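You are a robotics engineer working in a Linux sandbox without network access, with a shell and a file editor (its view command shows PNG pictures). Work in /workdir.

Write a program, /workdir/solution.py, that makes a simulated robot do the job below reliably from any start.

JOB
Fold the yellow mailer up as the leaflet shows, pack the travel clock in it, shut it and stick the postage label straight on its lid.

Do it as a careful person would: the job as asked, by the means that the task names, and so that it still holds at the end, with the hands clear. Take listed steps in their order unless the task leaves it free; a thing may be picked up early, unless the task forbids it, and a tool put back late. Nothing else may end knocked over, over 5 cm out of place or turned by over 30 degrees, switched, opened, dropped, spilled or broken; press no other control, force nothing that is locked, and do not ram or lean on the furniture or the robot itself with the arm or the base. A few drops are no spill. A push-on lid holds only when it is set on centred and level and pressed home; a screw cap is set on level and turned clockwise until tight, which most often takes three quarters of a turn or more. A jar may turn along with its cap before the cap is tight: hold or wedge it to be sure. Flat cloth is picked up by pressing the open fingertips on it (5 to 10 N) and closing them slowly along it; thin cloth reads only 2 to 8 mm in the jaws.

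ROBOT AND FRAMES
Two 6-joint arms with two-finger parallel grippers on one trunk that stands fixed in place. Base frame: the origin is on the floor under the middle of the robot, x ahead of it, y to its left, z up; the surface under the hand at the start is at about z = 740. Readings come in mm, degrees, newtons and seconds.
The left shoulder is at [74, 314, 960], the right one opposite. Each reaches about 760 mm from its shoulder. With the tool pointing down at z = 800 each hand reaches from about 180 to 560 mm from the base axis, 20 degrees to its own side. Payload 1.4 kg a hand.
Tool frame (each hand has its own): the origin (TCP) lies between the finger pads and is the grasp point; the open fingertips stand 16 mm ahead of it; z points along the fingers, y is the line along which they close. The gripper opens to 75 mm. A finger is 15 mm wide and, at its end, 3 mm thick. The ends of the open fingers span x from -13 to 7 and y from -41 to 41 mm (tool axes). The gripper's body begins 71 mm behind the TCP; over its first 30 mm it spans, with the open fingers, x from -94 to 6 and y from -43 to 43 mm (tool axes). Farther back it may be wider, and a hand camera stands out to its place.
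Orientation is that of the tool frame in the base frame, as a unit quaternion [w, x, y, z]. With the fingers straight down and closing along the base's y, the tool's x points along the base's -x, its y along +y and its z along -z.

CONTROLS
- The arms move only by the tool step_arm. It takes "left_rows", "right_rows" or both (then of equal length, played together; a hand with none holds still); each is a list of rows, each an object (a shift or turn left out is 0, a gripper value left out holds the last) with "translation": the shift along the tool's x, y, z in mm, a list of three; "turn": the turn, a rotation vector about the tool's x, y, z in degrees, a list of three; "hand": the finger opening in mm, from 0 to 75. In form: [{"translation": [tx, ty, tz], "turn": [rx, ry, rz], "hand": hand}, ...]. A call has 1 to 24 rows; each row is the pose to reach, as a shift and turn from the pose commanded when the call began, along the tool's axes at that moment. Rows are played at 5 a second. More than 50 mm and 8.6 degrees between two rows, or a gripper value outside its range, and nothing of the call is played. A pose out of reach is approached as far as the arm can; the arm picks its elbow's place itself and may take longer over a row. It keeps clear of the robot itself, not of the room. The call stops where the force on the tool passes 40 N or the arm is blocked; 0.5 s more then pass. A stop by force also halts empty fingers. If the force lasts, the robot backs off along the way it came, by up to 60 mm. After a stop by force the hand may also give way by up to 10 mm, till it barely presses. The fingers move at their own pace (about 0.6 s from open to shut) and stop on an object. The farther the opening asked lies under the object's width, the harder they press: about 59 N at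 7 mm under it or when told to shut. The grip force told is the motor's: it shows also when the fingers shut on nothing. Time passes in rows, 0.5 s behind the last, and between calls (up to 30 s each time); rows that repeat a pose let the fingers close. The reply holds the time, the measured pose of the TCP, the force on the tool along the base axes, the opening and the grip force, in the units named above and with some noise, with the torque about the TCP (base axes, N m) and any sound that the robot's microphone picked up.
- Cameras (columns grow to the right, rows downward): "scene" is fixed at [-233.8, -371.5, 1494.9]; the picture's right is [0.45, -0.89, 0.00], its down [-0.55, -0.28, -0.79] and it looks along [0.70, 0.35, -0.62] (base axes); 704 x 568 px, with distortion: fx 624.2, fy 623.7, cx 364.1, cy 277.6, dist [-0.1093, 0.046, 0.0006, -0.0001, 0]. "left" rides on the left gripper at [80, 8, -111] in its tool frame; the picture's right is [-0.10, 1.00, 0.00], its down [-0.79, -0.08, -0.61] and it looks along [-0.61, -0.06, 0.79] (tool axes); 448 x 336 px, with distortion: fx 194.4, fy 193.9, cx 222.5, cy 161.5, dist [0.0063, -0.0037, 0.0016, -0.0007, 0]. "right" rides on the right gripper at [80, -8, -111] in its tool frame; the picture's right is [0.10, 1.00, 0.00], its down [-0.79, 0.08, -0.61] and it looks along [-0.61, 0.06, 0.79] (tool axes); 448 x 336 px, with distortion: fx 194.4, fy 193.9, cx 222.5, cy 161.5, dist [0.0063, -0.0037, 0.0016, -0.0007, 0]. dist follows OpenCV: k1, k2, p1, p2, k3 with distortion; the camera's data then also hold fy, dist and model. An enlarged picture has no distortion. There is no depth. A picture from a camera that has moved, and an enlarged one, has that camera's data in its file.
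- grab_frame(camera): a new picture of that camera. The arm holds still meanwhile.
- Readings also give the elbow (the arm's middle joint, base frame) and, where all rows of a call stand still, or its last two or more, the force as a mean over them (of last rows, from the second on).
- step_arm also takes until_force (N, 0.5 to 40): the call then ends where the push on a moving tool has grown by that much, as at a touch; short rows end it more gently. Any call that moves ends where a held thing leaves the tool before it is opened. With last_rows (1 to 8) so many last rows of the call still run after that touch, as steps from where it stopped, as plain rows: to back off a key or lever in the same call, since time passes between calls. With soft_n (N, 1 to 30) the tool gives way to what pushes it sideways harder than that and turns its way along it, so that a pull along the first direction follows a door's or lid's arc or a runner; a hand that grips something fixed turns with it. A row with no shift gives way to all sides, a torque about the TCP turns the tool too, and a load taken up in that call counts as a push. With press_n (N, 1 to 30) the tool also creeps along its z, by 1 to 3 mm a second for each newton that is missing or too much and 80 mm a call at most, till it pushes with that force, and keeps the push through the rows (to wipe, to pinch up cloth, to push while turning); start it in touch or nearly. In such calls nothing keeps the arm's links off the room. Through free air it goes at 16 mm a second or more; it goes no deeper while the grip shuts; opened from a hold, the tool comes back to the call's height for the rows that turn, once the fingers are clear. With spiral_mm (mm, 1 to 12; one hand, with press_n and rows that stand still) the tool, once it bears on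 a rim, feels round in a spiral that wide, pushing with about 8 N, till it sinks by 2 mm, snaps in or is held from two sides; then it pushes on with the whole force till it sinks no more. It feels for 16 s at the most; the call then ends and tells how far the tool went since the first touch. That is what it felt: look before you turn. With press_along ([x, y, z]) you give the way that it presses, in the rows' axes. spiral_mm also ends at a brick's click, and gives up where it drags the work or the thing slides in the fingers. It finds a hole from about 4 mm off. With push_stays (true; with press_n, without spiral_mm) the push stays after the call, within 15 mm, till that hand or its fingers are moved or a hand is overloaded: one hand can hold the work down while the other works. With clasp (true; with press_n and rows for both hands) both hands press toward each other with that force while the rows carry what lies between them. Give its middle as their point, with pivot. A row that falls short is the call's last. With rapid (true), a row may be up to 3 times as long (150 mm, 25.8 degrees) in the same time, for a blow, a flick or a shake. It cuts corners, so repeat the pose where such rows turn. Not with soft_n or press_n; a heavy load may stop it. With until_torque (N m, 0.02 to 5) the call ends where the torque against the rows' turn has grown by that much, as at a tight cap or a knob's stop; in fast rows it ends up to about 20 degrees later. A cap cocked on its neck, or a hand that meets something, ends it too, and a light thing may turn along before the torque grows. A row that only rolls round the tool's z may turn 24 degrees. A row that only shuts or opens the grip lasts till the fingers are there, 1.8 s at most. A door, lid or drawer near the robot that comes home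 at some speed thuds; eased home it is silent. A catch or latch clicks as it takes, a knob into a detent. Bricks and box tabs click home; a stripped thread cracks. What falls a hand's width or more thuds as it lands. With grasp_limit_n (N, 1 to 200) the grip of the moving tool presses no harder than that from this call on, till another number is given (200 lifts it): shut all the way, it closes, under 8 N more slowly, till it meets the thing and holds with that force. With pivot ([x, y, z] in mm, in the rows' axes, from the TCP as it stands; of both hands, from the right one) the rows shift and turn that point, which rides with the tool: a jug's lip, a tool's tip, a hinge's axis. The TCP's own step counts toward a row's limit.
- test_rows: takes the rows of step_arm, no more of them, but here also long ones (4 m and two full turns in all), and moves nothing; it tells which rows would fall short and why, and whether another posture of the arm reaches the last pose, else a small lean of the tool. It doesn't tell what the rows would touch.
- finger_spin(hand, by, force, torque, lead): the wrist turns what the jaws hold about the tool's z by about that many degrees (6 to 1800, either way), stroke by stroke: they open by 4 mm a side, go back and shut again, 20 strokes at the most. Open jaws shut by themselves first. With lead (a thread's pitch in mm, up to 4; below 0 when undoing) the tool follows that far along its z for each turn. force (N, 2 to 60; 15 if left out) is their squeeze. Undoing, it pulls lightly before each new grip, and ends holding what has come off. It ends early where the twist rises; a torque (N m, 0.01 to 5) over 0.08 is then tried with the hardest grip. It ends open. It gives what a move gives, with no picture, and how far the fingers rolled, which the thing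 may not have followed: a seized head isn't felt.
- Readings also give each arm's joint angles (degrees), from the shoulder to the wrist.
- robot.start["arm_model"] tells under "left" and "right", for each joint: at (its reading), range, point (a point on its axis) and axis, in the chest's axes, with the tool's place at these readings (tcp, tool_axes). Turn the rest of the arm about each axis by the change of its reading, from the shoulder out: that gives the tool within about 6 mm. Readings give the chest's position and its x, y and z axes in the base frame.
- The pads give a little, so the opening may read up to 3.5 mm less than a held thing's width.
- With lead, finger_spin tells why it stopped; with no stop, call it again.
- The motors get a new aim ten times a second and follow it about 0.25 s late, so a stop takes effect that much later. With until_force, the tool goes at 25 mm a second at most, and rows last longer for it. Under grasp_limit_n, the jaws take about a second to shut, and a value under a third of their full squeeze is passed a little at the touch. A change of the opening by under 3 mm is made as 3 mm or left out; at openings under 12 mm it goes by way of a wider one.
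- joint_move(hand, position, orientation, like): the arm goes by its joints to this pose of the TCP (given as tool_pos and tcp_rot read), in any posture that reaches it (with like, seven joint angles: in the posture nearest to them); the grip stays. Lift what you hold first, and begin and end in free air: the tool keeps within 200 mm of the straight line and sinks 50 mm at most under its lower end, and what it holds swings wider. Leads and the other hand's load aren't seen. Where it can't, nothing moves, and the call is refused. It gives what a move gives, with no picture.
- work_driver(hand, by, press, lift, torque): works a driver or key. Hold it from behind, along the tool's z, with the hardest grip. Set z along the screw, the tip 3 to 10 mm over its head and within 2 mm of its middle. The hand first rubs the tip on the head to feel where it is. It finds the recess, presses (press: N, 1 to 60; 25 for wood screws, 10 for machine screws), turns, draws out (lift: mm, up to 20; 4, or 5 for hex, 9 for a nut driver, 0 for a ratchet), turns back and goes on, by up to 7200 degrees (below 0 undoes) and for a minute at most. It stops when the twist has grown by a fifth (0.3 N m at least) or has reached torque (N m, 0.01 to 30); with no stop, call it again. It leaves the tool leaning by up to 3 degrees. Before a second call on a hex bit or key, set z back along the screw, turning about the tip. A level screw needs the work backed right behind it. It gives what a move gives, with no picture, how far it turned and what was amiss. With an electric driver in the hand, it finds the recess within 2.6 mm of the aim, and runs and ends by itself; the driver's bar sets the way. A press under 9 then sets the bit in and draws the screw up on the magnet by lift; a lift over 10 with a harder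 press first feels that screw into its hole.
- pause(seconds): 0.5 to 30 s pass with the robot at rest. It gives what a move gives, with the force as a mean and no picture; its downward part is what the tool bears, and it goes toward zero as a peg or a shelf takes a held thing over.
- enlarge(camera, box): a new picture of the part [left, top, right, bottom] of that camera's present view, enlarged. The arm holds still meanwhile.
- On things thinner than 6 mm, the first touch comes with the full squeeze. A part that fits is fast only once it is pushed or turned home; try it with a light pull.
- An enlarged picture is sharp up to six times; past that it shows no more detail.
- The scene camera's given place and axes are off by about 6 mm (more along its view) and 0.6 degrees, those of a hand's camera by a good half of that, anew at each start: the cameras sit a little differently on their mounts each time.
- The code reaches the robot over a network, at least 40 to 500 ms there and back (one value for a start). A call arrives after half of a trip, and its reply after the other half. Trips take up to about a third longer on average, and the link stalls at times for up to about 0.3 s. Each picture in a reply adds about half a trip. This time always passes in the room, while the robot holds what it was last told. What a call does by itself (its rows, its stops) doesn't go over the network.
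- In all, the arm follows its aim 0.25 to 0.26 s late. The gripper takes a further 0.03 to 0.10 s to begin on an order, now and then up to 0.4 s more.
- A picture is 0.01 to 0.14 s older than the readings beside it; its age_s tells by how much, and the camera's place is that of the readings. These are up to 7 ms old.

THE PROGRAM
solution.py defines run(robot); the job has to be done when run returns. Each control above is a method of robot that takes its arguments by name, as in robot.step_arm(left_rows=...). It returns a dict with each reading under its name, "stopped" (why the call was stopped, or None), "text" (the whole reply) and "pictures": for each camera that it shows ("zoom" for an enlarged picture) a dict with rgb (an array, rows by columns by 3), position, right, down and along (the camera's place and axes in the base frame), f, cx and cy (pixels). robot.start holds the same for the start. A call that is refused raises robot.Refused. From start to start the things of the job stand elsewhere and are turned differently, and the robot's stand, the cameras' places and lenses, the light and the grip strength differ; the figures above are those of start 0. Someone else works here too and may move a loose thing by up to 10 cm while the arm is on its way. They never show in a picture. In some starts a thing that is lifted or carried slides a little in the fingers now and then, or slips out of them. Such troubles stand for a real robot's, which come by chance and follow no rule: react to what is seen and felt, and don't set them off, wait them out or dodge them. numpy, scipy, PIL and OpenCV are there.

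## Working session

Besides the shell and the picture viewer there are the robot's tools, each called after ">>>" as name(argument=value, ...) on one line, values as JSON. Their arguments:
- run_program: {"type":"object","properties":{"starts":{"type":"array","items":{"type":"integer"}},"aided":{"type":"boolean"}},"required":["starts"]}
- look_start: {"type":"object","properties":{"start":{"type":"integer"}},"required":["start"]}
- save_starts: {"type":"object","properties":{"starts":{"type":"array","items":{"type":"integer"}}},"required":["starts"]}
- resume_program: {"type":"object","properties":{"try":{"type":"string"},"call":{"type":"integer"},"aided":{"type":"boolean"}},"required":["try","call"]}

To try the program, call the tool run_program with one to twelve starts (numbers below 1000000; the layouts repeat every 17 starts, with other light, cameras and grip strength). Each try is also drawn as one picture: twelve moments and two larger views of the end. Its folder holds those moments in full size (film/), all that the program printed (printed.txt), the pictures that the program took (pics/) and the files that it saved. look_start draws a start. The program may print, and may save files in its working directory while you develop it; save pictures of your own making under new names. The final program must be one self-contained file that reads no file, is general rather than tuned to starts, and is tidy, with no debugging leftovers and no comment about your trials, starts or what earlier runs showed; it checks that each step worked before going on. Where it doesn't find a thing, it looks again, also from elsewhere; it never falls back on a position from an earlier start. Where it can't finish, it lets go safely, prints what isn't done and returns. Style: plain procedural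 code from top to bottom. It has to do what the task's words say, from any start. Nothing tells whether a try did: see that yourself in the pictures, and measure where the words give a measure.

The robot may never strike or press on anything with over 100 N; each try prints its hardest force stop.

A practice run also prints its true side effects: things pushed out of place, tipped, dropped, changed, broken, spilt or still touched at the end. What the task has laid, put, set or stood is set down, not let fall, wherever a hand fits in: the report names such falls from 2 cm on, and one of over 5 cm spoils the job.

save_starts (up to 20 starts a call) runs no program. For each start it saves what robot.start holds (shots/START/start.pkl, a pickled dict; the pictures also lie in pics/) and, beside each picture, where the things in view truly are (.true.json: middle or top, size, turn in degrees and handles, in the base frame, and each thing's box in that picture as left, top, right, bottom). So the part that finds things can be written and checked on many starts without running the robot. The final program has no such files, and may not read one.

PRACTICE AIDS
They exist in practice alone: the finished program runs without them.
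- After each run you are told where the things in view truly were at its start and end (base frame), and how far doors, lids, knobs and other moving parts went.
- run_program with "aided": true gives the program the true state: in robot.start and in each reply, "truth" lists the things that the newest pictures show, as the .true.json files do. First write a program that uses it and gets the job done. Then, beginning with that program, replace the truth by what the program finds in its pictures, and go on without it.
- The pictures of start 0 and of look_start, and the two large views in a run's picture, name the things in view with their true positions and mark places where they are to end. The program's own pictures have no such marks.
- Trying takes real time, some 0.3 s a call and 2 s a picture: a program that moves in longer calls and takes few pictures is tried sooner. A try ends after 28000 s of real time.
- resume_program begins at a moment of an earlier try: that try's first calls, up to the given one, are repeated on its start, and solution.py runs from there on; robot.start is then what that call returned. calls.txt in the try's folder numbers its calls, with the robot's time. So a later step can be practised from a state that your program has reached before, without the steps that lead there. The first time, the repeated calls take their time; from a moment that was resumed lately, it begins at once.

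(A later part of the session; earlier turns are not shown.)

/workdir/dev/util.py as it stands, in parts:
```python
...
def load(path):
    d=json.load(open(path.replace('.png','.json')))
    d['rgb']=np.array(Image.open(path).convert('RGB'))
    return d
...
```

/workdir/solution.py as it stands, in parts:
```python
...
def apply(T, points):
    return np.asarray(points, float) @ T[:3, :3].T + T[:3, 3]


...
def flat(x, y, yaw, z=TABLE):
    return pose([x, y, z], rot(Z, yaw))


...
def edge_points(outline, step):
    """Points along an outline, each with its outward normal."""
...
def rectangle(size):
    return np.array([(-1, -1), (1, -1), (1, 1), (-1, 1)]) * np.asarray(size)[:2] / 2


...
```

```bash
cd /workdir && sed -n 229,420p src/g_fold.py; sed -n 1,50p src/j_main.py; sed -n 100,175p src/j_main.py
```

```text
def set_front_wall():
    move(at('left', (100, -35, 90), 70, 34), at('right', (90, -70, 90), 90, 38), hands=(14, 32))
    hold_down('left', 42, 11, 14, 36, 25, 70, 35)
    turn_up('right', 45, -99.6, 90, -1, 48.1, 4, 146, SET_TIME, S['angles']['front'])
    rise('right', 60)
    go('right', parked('right'))
    let_up('left', 70, 30)
    S['angles']['front'] = 70


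def hold_box(side):
    """Make room with the other hand, then press on the floor between the walls, or on the front wall once that is fast."""
    go(OTHER[side], at(OTHER[side], (160, -25, 110), 45, 20))
    if 'front' in S['locked']:
        take_front_wall(side, 25, 36)
        go(side, S['aim'][side], push=-15 * Z, rows=3)
    else:
        hold_down(side, 45, -12, 24, 31, 20, 81, 9)


def release_box(side, height=70):
    if 'front' in S['locked']:
        back_out(side, 30, 55)
    else:
        let_up(side, height)


def fold_ear(side, wall):
    """Sweep an ear far past its right angle with a fingertip, low down so that its wall stays put."""
    def stance(a, load=1, r=39, wider=0):
        if wall == 'back':
            gap, breaking, posture = 0, 1, (0, np.interp(a, [0, 50], [0, 38]), np.interp(r, [42, 62], [26, 16]))
        else:
            gap, breaking, posture = 32 + wider, 2.6, (88, np.interp(a, [0, 80], [20, 44]), np.interp(a, [60, 120], [-27, -12]))
        T = inv(S['M']) @ on_panel(name, SIGN[side] * (84.9 + r), np.interp(a, [0, 70], [64, 70]) * way, -2, {name: a})
        force = load * np.interp(a, [0, 12, 30, 60, 130], [0, breaking, breaking, 1.2, 1.5])
        return at(side, own(side, (*T[:2, 3], max(T[2, 3], 11))), *posture, pad(side, -gap, 3)), force * T[:3, 2], gap
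    name, way = '%s %s ear' % (side, wall), 1 if wall == 'back' else -1
    first = stance(-14, 0, 63, 20)
    go(side, [(raised(first[0], 60), *first[1:]), first, first, first, stance(-21, 0, 42, 20)], mm=10)
    go(side, [stance(a) for a in (0, 12, 25, 40)], rows=4)
    go(side, [stance(a) for a in (60, 80, 100, 116, 130)], rows=2)
    wait(SET_TIME)
    go(side, [stance(115, .5, 36), stance(90, 0, 35), stance(65, 0, 36), stance(45, 0)], rows=3)
    rise(side, 60)
    S['angles'][name] = 83


def fold_ears(side, least):
    hold_box(OTHER[side])
    if S['angles'][side + ' wing'] > 22:
        twist_wing(side, -25, 5)
    for wall in ('front', 'back') if S['angles'][side + ' front ear'] < least else ('back',):
        go(side, at(side, (150, -25, 105), 50, 20))
        fold_ear(side, wall)
    go(side, watch(side, (95, 0, 25), 60))
    release_box(OTHER[side])


def raise_side_wall(side):
    hold_box(OTHER[side])
    turn_up(side, 193, 0, 0, 1, 104.5, 1.1, 95)
    rise(side, 60)
    release_box(OTHER[side])
    S['angles'].update({side + ' outer': 43, side + ' top': 3, side + ' inner': 3})


def rolling(side, outer, roll, tilt, force, gap, r=41, inward=0):
    """The hand with its inner fingertip on the inner wall, at these angles of the outer wall and of the roll."""
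    top = min(.7 * roll, 75)
    T = inv(S['M']) @ on_panel(side + ' inner', SIGN[side] * (143.1 + r), 0, -2,
                               {side + ' outer': outer, side + ' top': top, side + ' inner': roll - top})
    return at(side, own(side, T[:3, 3]), 0, 34, tilt, pad(side, -gap)), force * T[:3, 2] - own(side, inward * X), gap


def roll_side_wall(side):
    """Stand the side wall up with the inner finger and roll it over the ears."""
    rest, roll = S['angles'][side + ' outer'], S['angles'][side + ' top'] + S['angles'][side + ' inner']
    if roll < 45:
        first = rolling(side, max(rest - 18, 10), 0, 22, 0, 14, 56)
        go(side, [raised(first[0], 50), first], 14)
        go(side, [rolling(side, *p) for p in ((rest - 5, 0, 22, .5, 14, 41, 1), (70, 8, 20, 1.1, 14), (86, 16, 15, 1.2, 14))], mm=10)
        go(side, [rolling(side, 86, 16 + gap / 8, 15, 1.2, gap) for gap in range(20, 57, 6)])
        way = [(86, 50, 15, 1.5, 56), (86, 75, 15, 1.8, 56), (86, 95, 15, 2, 56)]
    else:
        first = rolling(side, rest - 6, roll - 6, 24, 0, 64)
        go(side, [raised(first[0], 40), first], 64)
        way = [(rest + 6, roll, 24, 1, 52), (78, roll, 18, 1.8, 52)]
    go(side, [rolling(side, *p) for p in way + [(86, 110, 15, 2.2, 56), (86, 125, 15, 2.2, 56), (88, 135, 10, 1, 45)]], mm=6)


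def pinch_side_wall(side):
    way = [rolling(side, 89, a, tilt, 1, gap) for a, tilt, gap in ((150, 6, 34), (162, 3, 26))]
    go(side, way + [(at(side, (84, 0, 11), 0, 33, 1), -2 * Z, gap) for gap in (18, 0)], rows=3)
    grip(side, 0, grasp_limit_n=30)


def stand_wall(side, wall):
    """Take the front or back wall by its ear and turn it upright."""
    def handle(a, bend=70):
        R = axes(-way * own(side, (sind(lean), cosd(lean), 0)), x=way * own(side, X))
        return on_panel(ear, SIGN[side] * (124 + 3 * way), 69 * way, angles={wall: a, ear: bend}) @ tip_at([0, 0, 0], R, pad(side))
    way, now, ear = 1 if wall == 'back' else -1, S['angles'][wall], '%s %s ear' % (side, wall)
    lean = 31 + 12 * way
    for bend in (70, 48):
        go(side, [handle(90, bend) @ pose(-58 * Z), handle(now, bend)], 34 - 4 * way)
        grip(side, 0)
        if opening(side) > 1:
            break
    go(side, [(handle(a), -f * Z) for a, f in ((now, 3), ((now + 90) / 2, 8), (91, 10), (90, 1))] + [handle(90, 86)], rows=2)
    grip(side, 22)
    go(side, [handle(90, 80) @ pose(-20 * Z), handle(90, 68) @ pose(-50 * Z)])
    S['angles'][wall] = max(now, 82)


def seat_tab(side):
    """Rock the pinch inward and back: the inner fingertip rubs the inner wall down until its tab sits in the slot."""
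    def stance(a):
        return at(side, (80, -3, 11 - a / 8), 0, 31, -a, pad(side, -9 - .6 * a))
    go(side, (S['aim'][side], -10 * Z), rows=3, grasp_limit_n=36)
    for angles in ((4, 8), (12, 16), (20, 24)):
        go(side, [(stance(a), own(side, (2, 0, -18))) for a in angles], rows=3)
    go(side, [(stance(10), -14 * Z), (stance(0), -6 * Z)], rows=3, grasp_limit_n=30)


def lock_side_wall(side):
    """Roll a side wall over the ears and seat its tab; the other hand stands the front and back walls up if they are still loose."""
    def stand_walls():
        for wall in loose:
            stand_wall(other, wall)
        go(other, parked(other))
    other, clicks = OTHER[side], S['clicks']
    loose = [wall for wall in ('front', 'back') if wall not in S['locked']]
    hold_box(other)
    roll_side_wall(side)
    S['angles'].update({side + ' outer': 52, side + ' top': 33, side + ' inner': 70, side + ' front ear': 82, side + ' back ear': 82})
    release_box(other, 62)
    try:
        stand_walls()
        pinch_side_wall(side)
        for _ in range(3):
            stand_walls()
            seat_tab(side)
            if S['clicks'] > clicks:
                break
        if loose:
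            seat_tab(side)
    finally:
        if S['clicks'] > clicks:
            S['locked'] |= {side + part for part in (' outer', ' top', ' inner', ' front ear', ' back ear')} | {'front', 'back'}
            S['angles'].update(dict.fromkeys(S['locked'], 90))
    go(side, S['aim'][side], 34, rows=4, grasp_limit_n=200)
    go(side, [at(side, (84, -5, 40), 0, 34, -5), at(side, (86, -5, 80), 0, 34)], 54)


# ---------------------------------------------------------------- the job

def inspect(ranges=None, shapes=()):
    """Look at the mailer with both hands, from other places too if it is not made out."""
    low, shapes = S['angles']['back'] < 55, [dict(S['angles']), *shapes]
    for aside, heading, distance in ((0, 45, 120), (25, 25, 150), (35, 65, 140)):
        attempt(move, *[(watch(side, (70 + aside, 70 * low, 25), heading, 28, distance), None, 75) for side in SIDES])
        anchor()
        views = [prepare(look(side)) for side in SIDES]
        if survey(views, ranges or {}, shapes) > .7:
            return views
    raise Failed('the mailer is not in the shape expected')


def keep_in_place():
    """Bring the mailer back to the working place if it has wandered off; the later steps allow more slack."""
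    off, slack = inv(S['place']) @ S['M'], 1 + ('right outer' in S['locked']) + (S['angles']['lid'] > 60)
    if S['angles']['front'] > 55 and not (abs(off[0, 3]) < 12 * slack and -6 - slack < off[1, 3] < 17 * slack and abs(yaw_of(off)) < 4 * slack):
        attempt(slide_box, S['place'])
        inspect({'lid': (20, 92), 'tuck': (30, 102)} if S['angles']['lid'] > 20 else None)


def attempt(step, *args):
    """Do a step; where an arm is held up, let go and give None."""
    try:
        return step(*args)
    except Halted:
        let_go()


def perform(ranges, step, *args):
    """Do a step on the mailer and look at what came of it; ranges tells which creases may have moved and how far."""
    keep_in_place()
    before = dict(S['angles'])
    attempt(step, *args)
    return inspect(ranges, [before, {name: (angle + S['angles'][name]) / 2 for name, angle in before.items()}])


def achieve(least, ranges, step, *args):
    """Repeat a step until the pictures show these creases folded at least so far."""
    for tries_left in range(5, -1, -1):
        if all(S['angles'][name] >= angle for name, angle in least.items()):
            return
        if tries_left:
            perform({**{name: (-8, 100) for name in least}, **ranges}, step, *args)
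    raise Failed('these parts would not stay folded: ' + ', '.join(least))



def close_side(side):
    wall = side + ' outer'
    for tries in range(6):
        if S['angles'][wall] < 25:
            turn_ears_in(side, 83 if tries else 74)
            perform({wall: (-8, 100)}, raise_side_wall, side)
        if S['angles'][wall] >= 25:
            perform({wall: (0, 92), side + ' inner': (0, 120), **ears(OTHER[side], (20, 100))}, lock_side_wall, side)
        if wall in S['locked']:
            return
    raise Failed('the %s wall did not click home' % side)


def close_sides():
    S['place'][0, 3] = np.interp(S['place'][1, 3], [110, 190], [388, 380])
    for side in SIDES:
        turn_ears_in(side, 74)
    for side in SIDES:
        close_side(side)


def pack():
    S['place'] = flat(380, np.interp(S['place'][1, 3], [20, 60, 190], [20, 60, 90]), -90)
    for _ in range(4):
        if clock_packed(perform({'left wing': (-40, 40), 'right wing': (-40, 40)}, pack_clock)):
            return
    raise Failed('the clock did not get into the mailer')


def shut():
    for side in SIDES:
        achieve({side + ' wing': 68}, {}, fold_wing, side)
    achieve({'tuck': 47}, {'lid': (-8, 24)}, bend_tuck)
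    for _ in range(4):
        achieve({'lid': 66}, {'tuck': (30, 102)}, lower_lid)
        attempt(press_lid)
        inspect({'lid': (20, 92), 'tuck': (30, 102)})
        if S['angles']['lid'] > 85:
            perform({'lid': (20, 92)}, press_rolls)
        if S['angles']['lid'] > 85:
            return
    raise Failed('the lid would not stay shut')


def stick_label():
    keep_in_place()
    for _ in range(3):
        L = attempt(take_label)
        if L is not None:
            attempt(lay_label, L)
            if all(fit_label(view, label_goal(), LYING) is None for view in inspect()):
                raise Failed('the label does not lie flat on the lid')
            return
    raise Failed('the label could not be taken from the feeder')


def let_go():
    """Take the load off both hands, open them and bring them up and away."""
    for side in SIDES:
        settle(side)
    for way in ('open', 'back', 'up', 'away'):
        for side in SIDES:
            T, gap = S['aim'][side], opening(side) + 22 * (opening(side) > S['hand'][side] + 1)
            stop = {'open': [T, (T, None, gap)], 'back': raised(T @ pose(-25 * Z), 15), 'up': raised(T, max(0, 930 - T[2, 3])),
                    'away': (tip_at([300, 50 - SIGN[side] * 270, 970], hand_axes(side, 20, 15)), None, 75)}[way]
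            try:
                go(side, stop, rows=3, grasp_limit_n=200)
            except Halted:
                settle(side)
        if way in ('up', 'away'):
            anchor()


def run(robot):
    steps = [(prepare_table, 'laying out the blank'), (raise_walls, 'raising the front and back walls'),
```

```bash
cd /workdir && ./seg 96 40 286 350 230
```

```text
#286 L(-161 -25 135) e(2 -2 0) f(0 0 0) o74.8 R(70 -53 80) e(2 -2 1) f(0 0 -1) o30.3 M 379 113 741 y-89 t0 | 
== slide_box 286 
#287 L(-114 -44 127) e(0 0 1) f(0 0 -1) o74.8 R(116 -42 126) e(3 2 -1) f(0 0 0) o75.1 | 
 fit 0.96 s0.000 d(2 -1 -0.1)
== inspect 289 
#290 L(-116 -43 127) e(0 0 0) f(0 0 0) o74.8 R(163 -26 108) e(3 -1 -2) f(0 0 1) o75.1 | 
#291 L(-45 -52 84) e(0 0 -1) f(-1 0 1) o30.3 | 
#292 L(-44 -55 25) e(1 -4 0) f(-1 0 1) o2.7 M 377 114 742 y-89 t0 | 
#293 L(-46 -54 23) e(-1 -3 -2) f(0 0 -14) o2.7 M 377 114 741 y-89 t0 | 
#294 R(176 8 22) e(-7 12 10) f(0 -1 -4) o39.8 | !rfeeder=0
#295 R(168 8 4) e(-6 11 1) f(-4 -1 -2) o40.5 | !rfeeder=0
#296 L(-48 -52 24) e(-3 -1 -1) f(0 0 -15) o2.7 R(147 3 25) e(-27 3 16) f(2 -2 2) o40.1 M 381 118 742 y-86 t0 | !rfeeder=0
#297 R(118 -5 89) e(55 -5 -7) f(1 -1 1) o40.1 M 380 117 741 y-86 t0 | !rfeeder=0
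#298 R(55 0 96) e(-8 0 1) f(0 0 1) o40.1 | 
#299 R(174 3 66) e(-3 3 2) f(0 0 0) o40.1 M 380 117 742 y-86 t0 | !rfeeder=4
#300 R(177 -1 123) e(0 -1 0) f(-1 1 -1) o40.1 | 
#301 L(-76 -50 70) e(2 1 0) f(0 0 0) o29.6 M 380 116 741 y-87 t0 | 
== raise_side_wall right 301 
#302 L(-111 -42 129) e(2 2 2) f(0 0 -1) o75.1 R(114 -44 126) e(0 -1 -1) f(0 0 0) o75.1 | 
 fit 0.97 s0.000 d(-4 0 2.2)
== inspect 304 
#305 L(-109 -38 129) e(2 1 2) f(0 0 -1) o75.1 R(159 -28 109) e(-1 -3 -1) f(0 0 1) o75.1 | 
#306 L(-44 -52 86) e(1 -1 1) f(0 0 0) o30.3 | 
#307 L(-45 -56 25) e(0 -5 0) f(0 0 0) o2.7 M 375 116 742 y-87 t0 | 
#308 L(-48 -55 24) e(-3 -4 -1) f(0 0 -15) o2.7 M 375 116 741 y-87 t0 | 
#309 R(151 -26 104) e(1 -1 -1) f(0 0 0) o75.1 | 
#310 R(130 -48 22) e(3 -1 -3) f(0 -1 1) o52.0 | 
#311 R(111 -2 34) e(-9 12 11) f(1 -1 1) o32.0 | !rfeeder=0
#312 R(82 -5 26) e(17 -2 5) f(-13 2 -11) o32.0 | rfe=114 rbe=109 !rfeeder=0
#313 | 
#314 R(109 -2 39) e(-10 9 16) f(-2 2 -5) o32.0 | rfe=54 rbe=80 !rfeeder=0
#315 R(117 -10 82) e(-1 1 -2) f(1 -1 2) o32.0 | rfe=66 
#316 R(151 -28 103) e(1 -3 -2) f(0 0 0) o32.0 | 
#317 R(121 68 16) e(-2 1 2) f(0 0 0) o0.0 | 
#318 R(112 21 15) e(-4 -5 -1) f(0 0 0) o0.0 | 
#319 R(61 16 20) e(-1 -1 2) f(-2 2 -1) o0.0 | rbe=141 rw=-2 
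#320 M 376 116 741 y-87 t0 | 
#321 R(116 22 15) e(1 -1 -1) f(0 0 0) o0.0 | rbe=84 
#322 R(115 25 78) e(1 1 2) f(-1 1 -1) o0.0 | 
#323 R(147 -33 127) e(-1 -2 0) f(0 0 0) o0.0 | 
#324 L(-75 -51 71) e(3 0 1) f(-1 0 0) o29.6 | 
== fold_ears right 324 
#325 L(-112 -44 126) e(1 0 -1) f(0 -1 1) o75.1 R(114 -44 126) e(1 -1 0) f(0 0 0) o74.8 | 
 fit 0.98 s0.000 d(0 -4 0.0) rfe=65/66 rw=-6/-2
== inspect 327 
#328 L(-112 -40 126) e(1 0 -1) f(0 -1 1) o75.1 R(161 -28 110) e(1 -3 0) f(0 0 0) o74.8 | 
#329 L(-43 -54 85) e(2 -2 0) f(-1 0 0) o30.3 | 
#330 L(-43 -55 21) e(2 -4 -4) f(-2 0 4) o2.4 M 372 115 742 y-87 t0 | 
#331 L(-46 -54 20) e(-1 -3 -5) f(-2 0 -11) o2.4 M 372 115 741 y-87 t0 | 
#332 R(151 -26 104) e(1 -1 -1) f(0 0 1) o74.8 | 
#333 R(129 -48 23) e(2 -2 -2) f(0 0 1) o51.7 | 
#334 R(111 -2 35) e(-10 12 12) f(0 -1 1) o32.0 | rfe=75 !rfeeder=0
#335 L(-42 -55 22) e(3 -3 -3) f(-1 0 2) o2.4 R(103 -3 32) e(37 0 11) f(1 -1 2) o32.0 M 372 114 742 y-87 t0 | rfe=86 !rfeeder=0 STOP row 3 (right hand): the force on the tool passed its limit at 40 N (the readings are from after th
#336 L(-43 -55 22) e(-1 0 0) f(0 0 0) o24.5 M 372 114 741 y-87 t0 |
#337 R(103 -4 31) e(0 -1 0) f(0 0 0) o32.0 | !rfeeder=0
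#338 L(-60 -54 56) e(-3 0 0) f(1 0 0) o24.5 |
#339 R(119 -12 65) e(2 1 1) f(-1 1 -1) o32.0 | rfe=83 !rfeeder=0
#340 L(-56 -53 171) e(1 1 -2) f(0 0 1) o24.5 R(121 -13 64) e(3 0 0) f(-1 1 -1) o32.0 |
#341 R(122 -12 172) e(4 1 -2) f(0 0 0) o32.0 |
#344 L(-215 -81 227) e(-2 0 0) f(0 0 0) o75.1 R(120 -13 174) e(2 0 0) f(0 1 -1) o32.0 |
#345 R(331 -103 223) e(1 -2 -4) f(0 0 3) o75.1 |
#346 L(-113 -46 126) e(1 -2 0) f(0 0 0) o75.1 R(116 -42 126) e(3 2 -1) f(0 0 0) o75.1 |
 fit 0.98 s0.000 d(1 -4 -0.1) rfe=81/83 rbe=84/84
== inspect 348 
#349 L(-165 -21 135) e(0 -1 0) f(0 0 0) o75.1 R(115 -37 126) e(3 2 -1) f(0 0 0) o75.1 |
#350 R(48 -54 84) e(3 -2 -1) f(0 0 0) o30.3 |
```

```bash
cd /workdir && grep -E "^place|label|feeder" runs/096_start40/notes.txt | cut -c1-200 | head -30; grep -H "^place" runs/*_start6/notes.txt runs/*_start23/notes.txt 2>/dev/null; grep -c "rfeeder" runs/0[6-9]*_start*/notes.txt | grep -v ":0"; python3 - <<'E'
import json
for s in range(17):
  for c in ('scene','right'):
    d=json.load(open('/workdir/shots/%d/pics/000_%s.true.json'%(s,c)))
    r=[(t['name'],t['centre'],t['yaw'],t['size']) for t in d['things'] if 'label' in t['name']]
    if len(r)==2: print(s,r); break
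E
```

```text
place 0.0 111.15361486582717 187.07937141115883 365.0 111.15361486582717
#154 t285 R(47 -10 23) e(2 -3 3) f(-1 3 -6) o32.6  | F=135 !rfeeder=3
#156 t304 R(46 -83 37) e(1 2 3) f(-2 1 -3) o32.3  | F=67 !rfeeder=4
#204 t445 R(117 -18 31) e(-3 1 2) f(-1 1 0) o32.0  | F=81 rfe=48 !rlabel=0 !rfeeder=5
#205 t448 R(82 -19 23) e(16 -9 -6) f(-8 1 -5) o32.0  | rfe=134 !rlabel=0 !rfeeder=0
#207 t467 R(119 -18 29) e(1 -1 -1) f(0 0 0) o32.0  | F=70 rfe=83 !rlabel=1 !rfeeder=0
#294 t675 R(176 8 22) e(-7 12 10) f(0 -1 -4) o39.8  |  !rfeeder=0
#295 t678 R(168 8 4) e(-6 11 1) f(-4 -1 -2) o40.5  |  !rfeeder=0
#296 t680 L(-48 -52 24) e(-3 -1 -1) f(0 0 -15) o2.7 R(147 3 25) e(-27 3 16) f(2 -2 2) o40.1  M 381 118 742 y-86 t0 |  !rfeeder=0
#297 t685 R(118 -5 89) e(55 -5 -7) f(1 -1 1) o40.1  M 380 117 741 y-86 t0 |  !rfeeder=0
#299 t691 R(174 3 66) e(-3 3 2) f(0 0 0) o40.1  M 380 117 742 y-86 t0 |  !rfeeder=4
#311 t717 R(111 -2 34) e(-9 12 11) f(1 -1 1) o32.0  |  !rfeeder=0
#312 t720 R(82 -5 26) e(17 -2 5) f(-13 2 -11) o32.0  | rfe=114 rbe=109 !rfeeder=0
#314 t739 R(109 -2 39) e(-10 9 16) f(-2 2 -5) o32.0  | rfe=54 rbe=80 !rfeeder=0
#334 t804 R(111 -2 35) e(-10 12 12) f(0 -1 1) o32.0  | rfe=75 !rfeeder=0
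#335 t805 L(-42 -55 22) e(3 -3 -3) f(-1 0 2) o2.4 R(103 -3 32) e(37 0 11) f(1 -1 2) o32.0  M 372 114 742 y-87 t0 | rfe=86 !rfeeder=0 stops so far: 1, the hardest at 40 N stopped in row 3 (right hand):
#337 t810 R(103 -4 31) e(0 -1 0) f(0 0 0) o32.0  |  !rfeeder=0 stops so far: 1, the hardest at 40 N
#339 t812 R(119 -12 65) e(2 1 1) f(-1 1 -1) o32.0  | rfe=83 !rfeeder=0 stops so far: 1, the hardest at 40 N
#361 t854 R(176 6 16) e(-7 9 4) f(0 -1 -1) o39.4  |  !rfeeder=0 stops so far: 1, the hardest at 40 N
#362 t856 R(169 3 4) e(-5 6 1) f(-4 -1 -2) o39.8  |  !rfeeder=0 stops so far: 1, the hardest at 40 N
#363 t859 L(-49 -51 23) e(-4 0 -2) f(1 0 -15) o2.7 R(153 27 37) e(-21 27 28) f(0 -5 1) o39.8  M 381 122 742 y-86 t0 | ro=10 rt=11 ri=10 !rfeeder=0 stops so far: 1, the hardest at 40 N
#364 t864 R(119 -5 87) e(56 -5 -9) f(1 -1 2) o39.8  M 377 118 742 y-89 t0 | ro=2 rt=-1 ri=0 !rfeeder=0 stops so far: 1, the hardest at 40 N
#366 t870 R(177 2 64) e(1 2 1) f(0 0 0) o39.8  M 377 118 742 y-89 t0 |  !rfeeder=5 stops so far: 1, the hardest at 40 N
#378 t896 R(109 -2 36) e(-11 12 13) f(0 0 0) o31.6  |  !rfeeder=0 stops so far: 1, the hardest at 40 N
#379 t898 L(-43 -53 24) e(2 -2 -1) f(-1 0 2) o2.7 R(101 -6 30) e(35 -3 9) f(1 -1 2) o31.6  M 375 117 742 y-89 t0 | rfe=87 !rfeeder=0 stops so far: 2, the hardest at 40 N stopped in row 4 (right hand):
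#381 t902 R(101 -7 29) e(0 -1 -1) f(0 0 0) o31.6  | rfe=84 !rfeeder=0 stops so far: 2, the hardest at 40 N
#383 t904 R(117 -13 61) e(0 2 -1) f(2 -1 2) o31.6  |  !rfeeder=0 stops so far: 2, the hardest at 40 N
#397 t931 R(179 7 20) e(-4 10 9) f(0 -1 -3) o39.8  M 373 118 742 y-89 t0 |  !rfeeder=0 stops so far: 2, the hardest at 40 N
#398 t934 R(169 6 5) e(-6 9 1) f(-4 -1 -2) o40.5  M 373 118 741 y-89 t0 |  !rfeeder=0 stops so far: 2, the hardest at 40 N
#399 t936 L(-50 -51 24) e(-5 0 -1) f(1 0 -16) o2.7 R(156 22 34) e(-18 22 25) f(-3 -2 -2) o40.1  M 376 123 742 y-87 t0 | ro=11 rt=8 ri=8 !rfeeder=0 stops so far: 2, the hardest at 40 N
runs/082_start6/notes.txt:place 0.0 153.47412384885303 195.23652700493068 365.0 153.47412384885303
runs/069_start8/notes.txt:3
runs/072_start10/notes.txt:15
runs/076_start10/notes.txt:2
runs/079_start0/notes.txt:19
runs/079_start10/notes.txt:36
runs/079_start12/notes.txt:3
runs/079_start7/notes.txt:13
runs/081_start0/notes.txt:3
runs/082_start2/notes.txt:3
runs/082_start3/notes.txt:5
runs/082_start5/notes.txt:5
runs/082_start6/notes.txt:6
runs/084_start11/notes.txt:5
runs/084_start13/notes.txt:6
runs/084_start14/notes.txt:7
runs/084_start15/notes.txt:7
runs/084_start8/notes.txt:3
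runs/087_start17/notes.txt:3
runs/087_start24/notes.txt:4
runs/087_start27/notes.txt:4
runs/087_start29/notes.txt:2
runs/088_start19/notes.txt:3
runs/088_start20/notes.txt:5
runs/088_start22/notes.txt:7
runs/088_start34/notes.txt:3
runs/088_start46/notes.txt:1
runs/093_start25/notes.txt:3
runs/093_start30/notes.txt:3
runs/093_start44/notes.txt:6
runs/096_start30/notes.txt:3
runs/096_start40/notes.txt:56
runs/096_start47/notes.txt:3
runs/096_start58/notes.txt:2
0 [('postage label', [423.0, -301.0, 815.0], -68.0, [60.0, 84.0, 0.0]), ('label feeder', [461.0, -285.0, 777.0], -68.0, [120.0, 118.0, 75.0])]
3 [('postage label', [471.0, -230.0, 815.0], -64.0, [60.0, 84.0, 0.0]), ('label feeder', [508.0, -212.0, 777.0], -64.0, [120.0, 118.0, 75.0])]
6 [('postage label', [366.0, -165.0, 815.0], -124.0, [60.0, 84.0, 0.0]), ('label feeder', [400.0, -188.0, 777.0], -124.0, [120.0, 118.0, 75.0])]
7 [('postage label', [414.0, -267.0, 815.0], -68.0, [60.0, 84.0, 0.0]), ('label feeder', [452.0, -252.0, 777.0], -68.0, [120.0, 118.0, 75.0])]
8 [('postage label', [493.0, -245.0, 815.0], -107.0, [60.0, 84.0, 0.0]), ('label feeder', [532.0, -257.0, 777.0], -107.0, [120.0, 118.0, 75.0])]
11 [('postage label', [538.0, -241.0, 815.0], -106.0, [60.0, 84.0, 0.0]), ('label feeder', [577.0, -252.0, 777.0], -106.0, [120.0, 118.0, 75.0])]
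16 [('postage label', [431.0, -357.0, 815.0], -65.0, [60.0, 84.0, 0.0]), ('label feeder', [469.0, -340.0, 777.0], -65.0, [120.0, 118.0, 75.0])]
```

```bash
cd /workdir && cat src/i_things.py
```

```text
# ---------------------------------------------------------------- the clock and the label

CLOCK = np.array([72., 50., 24.])
LABEL = np.array([60., 84.])
FEEDER_TOP = TABLE + 75
LYING = (20, 20, 3, .5, .5, 20)
HANGING = (8, 8, 3, 4, 1.5, 8)


def rectangle(size):
    return np.array([(-1, -1), (1, -1), (1, 1), (-1, 1)]) * np.asarray(size)[:2] / 2


def blue_mask(view):
    rgb = cv2.GaussianBlur(view['rgb'].astype(np.float32), (0, 0), .7) + 8
    plain = rgb[rgb.max(2) < 258]
    red, green, blue = np.moveaxis(rgb / np.median(plain[plain.min(1) >= np.percentile(plain.min(1), 80)], axis=0), 2, 0)
    mask = (blue > 1.19 * red) & (blue > 1.06 * green) & (red < .6) & (hand_mask(view) == 0)
    return cv2.morphologyEx(np.uint8(mask), cv2.MORPH_CLOSE, np.ones((5, 5)))


def spot_clock(view):
    """The clock's pose in a picture, from the outline of its blue case; None if it is not in full view."""
    turns = np.arange(0, 360, 10)
    ways = np.c_[cosd(turns), sind(turns)]
    case = np.array([(*(c + r * w), z) for c in rectangle(CLOCK - 10) for w in ways[::3] for r, z in ((4.5, 6), (4.5, 20), (2, 24))])
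    best = (1.2, None)
    for contour in sorted(cv2.findContours(blue_mask(view), cv2.RETR_EXTERNAL, cv2.CHAIN_APPROX_NONE)[0], key=len)[-3:]:
        if len(contour) < 40:
            continue
        extent = (contour[:, 0] @ ways.T).max(0) + .3
        centre = on_level(view, contour[:, 0], TABLE + CLOCK[2] / 2).mean(0)
        mm = np.linalg.norm(centre - view['pose'][:3, 3]) / view['f']

        def misses(x):
            return np.r_[((project(view, apply(flat(*x), case)) @ ways.T).max(0) - extent) * mm, (x[3] - TABLE) / 2]
        for yaw in (0, 45, 90, 135):
            fit = least_squares(misses, [*centre[:2], yaw, TABLE], max_nfev=20)
            best = min(best, (np.sqrt(np.mean(fit.fun ** 2)) / max(1, mm), flat(*fit.x[:3])), key=lambda b: b[0])
    return best[1]


def fit_label(view, L, spread, reaches=(10, 6, 3, 2)):
    """Fit the edges of the flat label, which is bright in blue against the feeder and the mailer alike.

    spread tells how far it may lie from the pose L along and about each of its axes. Gives None if it is not there."""
    edges = np.array(edge_points(rectangle(LABEL), 3))
    points, out = (np.c_[part, np.zeros(len(edges))] for part in (edges[:, :2], edges[:, 2:]))
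    blue, hands = cv2.GaussianBlur(view['rgb'][..., 2].astype(np.float32), (0, 0), .7), hand_mask(view)
    mm = np.linalg.norm(L[:3, 3] - view['pose'][:3, 3]) / view['f']
    x = np.zeros(7)

    def misses(x):
        back = inv(L @ twist(x))
        c, p = apply(back, view['pose'][:3, 3]), apply(back, found)
        return ((c + (p - c) * (c[2] / (c[2] - p[:, 2]))[:, None] - points) * out).sum(1)[ok] - x[6]
    for reach in reaches:
        steps = np.arange(-4 * reach - 8, 4 * reach + 9) * max(mm, .8) / 2
        line = project(view, apply(L @ twist(x), points[:, None] + steps[:, None] * out[:, None]))
        b = sample(blue, line)
        shift, height = strongest(b[:, 6:-10] - np.maximum(b[:, 10:-6], np.maximum(b[:, 13:-3], b[:, 16:])), steps[8:-8])
        found = apply(L @ twist(x), points + shift[:, None] * out)
        ok = (height > .2 * np.percentile(b, 85)) & (sample(hands, project(view, found)) == 0)
        if ok.sum() < 30:
            return None
        x = least_squares(lambda x: np.r_[np.arctan(misses(x) * 4 / reach) * reach / 4, x / np.r_[spread, .2 * mm]], x).x
    return L @ twist(x) if (np.abs(misses(x)) < max(.9, .6 * mm)).sum() > .4 * len(edges) else None


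def spot_label(view):
    """The pose of the label on its dark feeder in a picture, its y axis pointing away from its free end; or None."""
    cell = 3
    x, y = np.meshgrid(np.arange(150, 800, cell), np.arange(-600, 600, cell))
    q = project(view, np.dstack([x, y, np.full(x.shape, FEEDER_TOP)])).astype(np.float32)
    light = cv2.dilate(view['rgb'].max(2), np.ones((2, 2)))
    vote = np.clip(6 * (light / np.percentile(light, 90) - .55), -1, 1) * (hand_mask(view) == 0) * ~yellow_mask(view)
    votes = cv2.remap(np.float32(vote), q[..., 0], q[..., 1], cv2.INTER_LINEAR)
    best = (.45, None)
    for yaw in range(-174, 0, 6):
        scores = []
        for size, centre, sign in ((LABEL, (0, 0), 1), ((24, 70), (-45, 25), -1), ((24, 70), (45, 25), -1), ((100, 30), (0, 61), -1)):
            shape = np.zeros((71, 71), np.float32)
            cv2.fillPoly(shape, [np.int32((rectangle(size) + centre) @ rot(Z, yaw)[:2, :2].T / cell + 35.5)], 1)
            scores.append(cv2.filter2D(votes, -1, sign * shape / shape.sum(), borderType=cv2.BORDER_CONSTANT))
        _, score, _, (col, row) = cv2.minMaxLoc((np.min(scores, 0) + np.mean(scores, 0)) / 2)
        if score > best[0]:
            best = (score, flat(x[row, col], y[row, col], yaw, FEEDER_TOP))
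    return None if best[1] is None else fit_label(view, best[1], LYING)


def seek(side, spot, name):
    """Look for a thing on a hand's own side of the table, from one place after another."""
    for x, y, heading, lean in ((315, 300, 0, 24), (400, 250, 0, 24), (260, 370, 0, 5), (380, 360, -15, 30), (330, 170, 25, 15)):
        go(side, tip_at([x, 50 - SIGN[side] * y, 915], hand_axes(side, heading, lean)), 75)
        T = spot(look(side))
        if T is not None:
            return T
    raise Failed('the %s was not found' % name)


def clock_grip(C):
    """A tool pose that takes the clock across its width, and how much it leans along its length."""
    first = wrap(-yaw_of(C) - 20, 180) + 20
    for lean, tilt in ((12, 0), (24, 0), (12, -15), (12, 15), (24, -25), (24, 25)):
        for heading in (first, wrap(first + 180)):
            T = tip_at(apply(C, [0, 0, 6]), hand_axes('left', heading, lean, tilt))
            if all(wrist_points('left', raised(T, z), 75) is not None for z in (0, 50)):
                return T, lean
    raise Failed('the clock is out of reach')


def holds_clock():
    return 43 < opening('left') < 56


def take_clock():
    C = seek('left', spot_clock, 'clock')
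    for height in (90, 48, 48, 48):
        go('left', raised(clock_grip(C)[0], height), 75, hold=2)
        before, C = C, spot_clock(look('left'))
        if C is None:
            return None
        if height < 50 and np.linalg.norm(C[:3, 3] - before[:3, 3]) < 6:
            break
    T, lean = clock_grip(C)
    go('left', [raised(T, 26), T], mm=10)
    grip('left', 38, 7, grasp_limit_n=45)
    go('left', raised(T, 12), mm=5)
    if holds_clock():
        return lean
    go('left', T, 75, rows=3, grasp_limit_n=200)
    return None


def set_clock_down(ways):
    """Carry the clock along these ways, as long as it stays in the fingers, and let it go at the end of the last."""
    for way in ways + [(ways[-1], -2 * Z)]:
        if holds_clock():
            go('left', way, mm=15, rows=3)
    go('left', S['aim']['left'], 58, rows=4, grasp_limit_n=200)
    go('left', S['aim']['left'] @ pose(-62 * Z))


def move_clock(place):
    if take_clock() is not None:
        T = tip_at([*place, TABLE + 6], S['aim']['left'][:3, :3])
        set_clock_down([raised(T, 12), T])
    rise('left', 50, 75)


def pack_clock():
    """Carry the clock low over the table, then lower it into the mailer along the open lid."""
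    move(parked('left'), parked('right'))
    lean = take_clock()
    if lean is None:
        rise('left', 100, 75)
        return
    T = at('left', (0, -4, CARD + 9), 90, lean, np.clip(83 - S['angles']['back'] - S['angles']['lid'], -14, -8), TIP)
    over = T @ pose(-60 * np.array([sind(lean), 0, cosd(lean)]))
    set_clock_down([[shifted(over, -190, -20, -48), shifted(over, -150, -15, -48)], shifted(over, -140, -15), [shifted(over, 0, -15), over], T])
    go('left', [shifted(S['aim']['left'], 0, -25, 10), shifted(S['aim']['left'], -90, -25, 30), parked('left')])


def clock_packed(views):
    for view in views:
        floor = np.zeros(view['yellow'].shape, np.uint8)
        fill_convex(floor, view, apply(S['M'], np.c_[rectangle([160, 100]), np.full(4, CARD + CLOCK[2])]))
        if blue_mask(view)[floor > 0].sum() > .015 * floor.sum():
            return True
    return False


def label_grip(L, skew, pitch, y=-24, z=0, point=TIP):
    """Tool pose with the fingers over and under the label's near end."""
    return L @ tip_at([0, y, z], rot(X, -pitch) @ axes([-sind(skew), cosd(skew), 0], y=-Z), point)


def label_goal(slope=0):
    """The label's place on the lid, its near end raised by an angle."""
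    return S['M'] @ pose([21, 1.5, 50]) @ about([0, LABEL[1] / 2, 0], X, -slope)


def label_posture(L):
    """How the fingers may stand to the label on the feeder: their skew and their pitch, as flat as may be."""
    for pitch in (30, 36, 42, 48, 54):
        for skew in (-10, 0, 10, -20):
            if all(wrist_points('right', label_grip(L, skew, pitch, y, z), 40) is not None for y, z in ((-24, 5), (-48, 24), (-15, 50))):
                return skew, pitch
    raise Failed('the label is out of reach')


def take_label():
    """Peel the label off the feeder and hold it over the lid. Gives its pose there, or None if it is not in the fingers."""
    def jaws(gap, lift, below=0, depth=16):
        edge = -14 - 28 * cosd(lift), 28 * sind(lift)
        return label_grip(L, skew, pitch, *edge, TIP + [0, gap / 2 - below, -depth]), None, gap
    lookouts = [watch('left', (-30, y, 55), heading, lean, 140) for y, heading, lean in ((20, 98, 35), (40, 102, 22), (20, 98, 48))]
    go('left', lookouts[0], 75)
    L = seek('right', spot_label, 'label')
    for lean in (20, 32):
        go('right', tip_at(L[:3, 3], hand_axes('right', np.clip(yaw_of(L) + 90, -25, 25), lean), [0, 0, 125]), hold=1)
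        near = spot_label(look('right'))
        if near is not None:
            L = near
            break
    skew, pitch = label_posture(L)
    before = jaws(48, 0, 13, -14)[0]
    way = [raised(before @ pose(14 * Z), 72), raised(before @ pose(-2 * Z), 25), before]
    go('right', way, 48, rows=3, hold=1)
    L = fit_label(look('right'), L, (5, 5, 5, 1, 1, 3))
    note('   label', None if L is None else untwist(inv(near) @ L))
    if L is None:
        go('right', way[::-1])
        return None
    go('right', jaws(48, 0, 13), rows=5, hold=1)
    go('right', [jaws(gap, share * pitch) for gap, share in ((30, .1), (14, .55), (0, .85), (0, .85))], rows=3)
    go('right', [label_grip(L, skew, pitch + 3, -13, z) for z in (53, 80)], mm=6)
    hover = label_grip(label_goal(), skew, 33, -11, 60)
    go('right', [shifted(hover, 110, 0, 45), raised(hover, 15), hover])
    for T in lookouts:
        go('left', T, hold=2)
        view = look('left')
        for turn in (0, -16, 16):
            L = fit_label(view, tool('right') @ inv(label_grip(np.eye(4), skew + turn, -6, -27)), HANGING, (16, 10, 6, 3, 2))
            if L is not None:
                note('   hanging', untwist(inv(tool('right') @ inv(label_grip(np.eye(4), skew, -6, -27))) @ L))
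                return L
    return None


def lay_label(L):
    """Set the label's far edge on the lid, roll it down, and press it on all over."""
    T = label_goal(np.degrees(np.arccos(L[2, 2]))) @ inv(L) @ S['aim']['right']
    held = apply(inv(L) @ S['aim']['right'], TIP)
    way = [tip_at(apply(label_goal(a), held), T[:3, :3]) for a in (38, 28, 16, 6)]
    go('right', [raised(way[0], 10)] + way, mm=4)
    hold_down('left', -19, 16, 28, 42, 6, 98, z=50)
    go('right', way[-1] @ pose(-5 * Y), 14, rows=3)
    go('right', [shifted(S['aim']['right'], x, y) for x, y in ((3, -22), (60, -24))], mm=4)
    go('right', shifted(S['aim']['right'], 110, 20, 45))
    go('right', parked('right'))
    for x, y in ((0, -13), (-18, -18), (18, -18), (18, 21), (-18, 21)):
        T = at('left', (x - 21, y, 50), 90, 30)
        go('left', [S['aim']['left'], raised(S['aim']['left'], 20), raised(T, 20), raised(T, 3), (T, -8 * Z)], rows=2, hold=2)
    let_up('left', 40)
    go('left', parked('left'))
```

```bash
cd /workdir && ls runs/096_start40/views | head -30; grep -n "least = " runs/082_start6/solution.py; ./seg 96 40 30 40 200; cat > /tmp/ld.py <<'E'
import sys,os,glob,pickle
for f in sorted(glob.glob('/workdir/src/[a-y]_*.py'))+['/workdir/dev/devtools.py']: exec(compile(open(f).read(),f,'exec'))
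note=print
E
python3 - <<'E'
exec(open('/tmp/ld.py').read())
feeder = apply(flat(366,-165,-124,815), [(e[0], e[1] + 39, 0) for e in edge_points(rectangle([120, 124]), 8)])
print(np.max(feeder[:, 1] + np.interp(feeder[:, 0] - 365, [5, 40, 205, 235], [282, 238, 232, 130])))
E
sed -n 1,120p dev/devtools.py
```

```text
0002_left.pkl
0003_right.pkl
0004_right.pkl
0006_left.pkl
0007_left.pkl
0009_left.pkl
0010_left.pkl
0012_left.pkl
0013_left.pkl
0015_left.pkl
0016_left.pkl
0018_right.pkl
0019_left.pkl
0021_right.pkl
0022_right.pkl
0024_right.pkl
0025_right.pkl
0027_right.pkl
0028_right.pkl
0030_right.pkl
0032_left.pkl
0034_right.pkl
0036_left.pkl
0038_left.pkl
0039_right.pkl
0043_left.pkl
0044_right.pkl
0046_left.pkl
0047_right.pkl
0048_right.pkl
1742:    least = np.max(feeder[:, 1] + np.interp(feeder[:, 0] - x, [5, 40, 170, 200], [282, 238, 226, 130]))
#31 R(230 -3 206) e(-1 1 2) f(0 0 -2) o75.1 | 
sights [(4, 2), (4, 2)]
cal 37 115 [290.16 43.51 740. ] -92.88135410890615 [ 0.47 -0.96 1.54 -3.48 0.58 -4.44] [-0.03 -0.64 0.93 -0.56 2.83 -1. ]
== calibrate 32 
#33 L(-194 0 206) e(3 2 1) f(0 0 -2) o75.1 R(291 36 173) e(-1 2 2) f(0 0 -1) o75.1 | 
#35 L(-307 7 170) e(0 3 -1) f(0 -1 2) o75.1 | 
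#37 L(-202 -13 207) e(-1 2 3) f(0 0 -2) o75.1 R(228 6 205) e(0 0 1) f(0 0 -1) o75.1 | 
found [288.19 42.63] -92.9
place 0.0 111.15361486582717 187.07937141115883 365.0 111.15361486582717
#40 L(-93 67 9) e(-2 -3 -2) f(0 0 1) o0.0 R(127 -9 9) e(-1 -1 -2) f(0 0 2) o0.0 | 
165.9199611078747
import pickle, os, sys, time
np.set_printoptions(suppress=True, precision=2, linewidth=200)
DEV = {'calls': 0, 'truth': {}, 'out': None}
SHORT = {'front wall': 'F', 'back wall': 'B', 'lid': 'L', 'tuck flap': 'T'}
for _s in ('left', 'right'):
    for _n, _k in (('outer wall', 'o'), ('wall top', 't'), ('inner wall', 'i'), ('front ear', 'fe'), ('back ear', 'be'), ('lid wing', 'w')):
        SHORT[_s + ' ' + _n] = _s[0] + _k


STAGES = 'calibrate slide_blank slide_box move_clock raise_wing break_creases set_back_wall set_front_wall fold_ears raise_side_wall roll_side_wall pinch_side_wall seat_tab lock_side_wall inspect fold_wing bend_tuck fork_tuck lower_lid press_lid take_clock pack_clock take_label lay_label'


def note(*a):
    if DEV['out'] is None:
        DEV['out'] = open('notes.txt', 'a')
    print(*a, file=DEV['out'], flush=True)


class Spy:
    def __init__(self, robot):
        self.robot = robot; self.start = robot.start; self.Refused = robot.Refused
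        self.take(robot.start)

    def take(self, r):
        DEV['truth'] = {t['name']: t for t in r.get('truth', [])}
        DEV.setdefault('seen', {}).update(DEV['truth'])
        DEV.setdefault('things', {}).update({n: t for n, t in DEV['truth'].items() if n in ('travel clock', 'label feeder', 'postage label')})

    def __getattr__(self, name):
        def call(**kw):
            r = getattr(self.robot, name)(**kw)
            DEV['calls'] += 1
            self.take(r)
            return r
        return call


def truth_text():
    T = DEV['truth']
    if 'yellow mailer' not in T:
        return ''
    m = T['yellow mailer']
    head = 'M %g %g %g y%g t%g ' % (*m['centre'], m['yaw'], m['tilt'])
    head, DEV['head'] = head if head != DEV.get('head') else '', head
    last, out = DEV.setdefault('last', {}), []
    for n, k in SHORT.items():
        if 'yellow mailer ' + n in T and abs(T['yellow mailer ' + n]['now'] - last.get(k, 0)) > DEV.get('step', 1.5):
            last[k] = T['yellow mailer ' + n]['now']; out.append('%s=%d' % (k, round(last[k])))
    return head + '| ' + ' '.join(out)


def truth_M():
    m = DEV['truth']['yellow mailer']
    return flat(m['centre'][0], m['centre'][1], m['yaw'])


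def heard():
    r = S['reply']
    known = ('time', 'left_', 'right_', 'chest', 'left joints allow', 'right joints allow')
    extra = [l for l in r['text'].split('\n') if not l.startswith(known)]
    if 'M' in S:
        Mi = inv(S['M'])
        o = '#%d t%.0f ' % (DEV['calls'], r['time'])
        for side in SIDES:
            P = DEV.get('point', {}).get(side, TIP)
            p = apply(Mi @ tool(side), P)
            moved = np.linalg.norm(p - DEV.get(side, 0)) > 2 or np.abs(S['cmd'][side] - DEV.get(side + 'c', 0)).max() > .01 or abs(opening(side) - DEV.get(side + 'o', 0)) > .5
            if moved:
                DEV[side] = p; DEV[side + 'c'] = S['cmd'][side]; DEV[side + 'o'] = opening(side)
                o += '%s(%.0f %.0f %.0f) e(%.0f %.0f %.0f) f(%.0f %.0f %.0f) o%.1f ' % (side[0].upper(), *p, *(p - apply(Mi @ S['aim'][side], P)), *felt(side), opening(side))
        note(o.replace('-0 ','0 ').replace('-0)','0)'), truth_text(), warnings(), *extra)
    if DEV.get('strict') and (r['stopped'] and 'held thing' not in r['stopped'] or 'out of reach' in r['text']):
        raise SystemExit('stopped')


def keep(view):
    d = {k: v for k, v in view.items()}
    d['rgb'] = cv2.imencode('.png', view['rgb'])[1]
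    d['truth'] = DEV['truth']; d['M'] = S.get('M'); d['angles'] = dict(S.get('angles', {}))
    os.makedirs('views', exist_ok=True)
    pickle.dump(d, open('views/%04d_%s.pkl' % (DEV['calls'], view['name']), 'wb'))


def shot(centre=(0, 0, 30), size=170, hands=()):
    v = dict(S['scene0']); v['pose'] = camera_pose(v)
    c = apply(S['M'], centre); q = project(v, c); w = size * v['f'] / np.linalg.norm(c - v['pose'][:3, 3])
    look('scene', [max(0, q[0] - w), max(0, q[1] - .8 * w), min(704, q[0] + w), min(568, q[1] + .8 * w)])
    for h in hands:
        look(h)


def checkpoint(name):
    state = {k: v for k, v in S.items() if k != 'robot'}
    state['reply'] = {k: v for k, v in S['reply'].items() if k != 'pictures'}
    pickle.dump((state, DEV['calls'], S['robot'].start), open('cp_%s.pkl' % name, 'wb'))


def staged(f):
    def g(*a, **k):
        r = f(*a, **k)
        checkpoint(DEV['calls'])
        if 'DRY' not in globals():
            note('==', f.__name__, *[v for v in a if isinstance(v, str)], DEV['calls'], r if isinstance(r, (int, float)) else '')
        return r
    g.__name__ = f.__name__
    return g


def dev_begin(robot, restore=None):
    spy = Spy(robot)
    for n in STAGES.split():
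        if n in globals():
            globals()[n] = staged(globals()[n])
    if isinstance(restore, list):
        restore = min(restore, key=lambda r: abs(pickle.load(open('/workdir/runs/%s/cp_%s.pkl' % r, 'rb'))[0]['reply']['time'] - robot.start.get('time', 0)))
    if restore:
        state, DEV['calls'], spy.start = pickle.load(open('/workdir/runs/%s/cp_%s.pkl' % restore, 'rb'))
        S['adrift'] = set(); S.update(state); S['robot'] = spy
    else:
        begin(spy)
```

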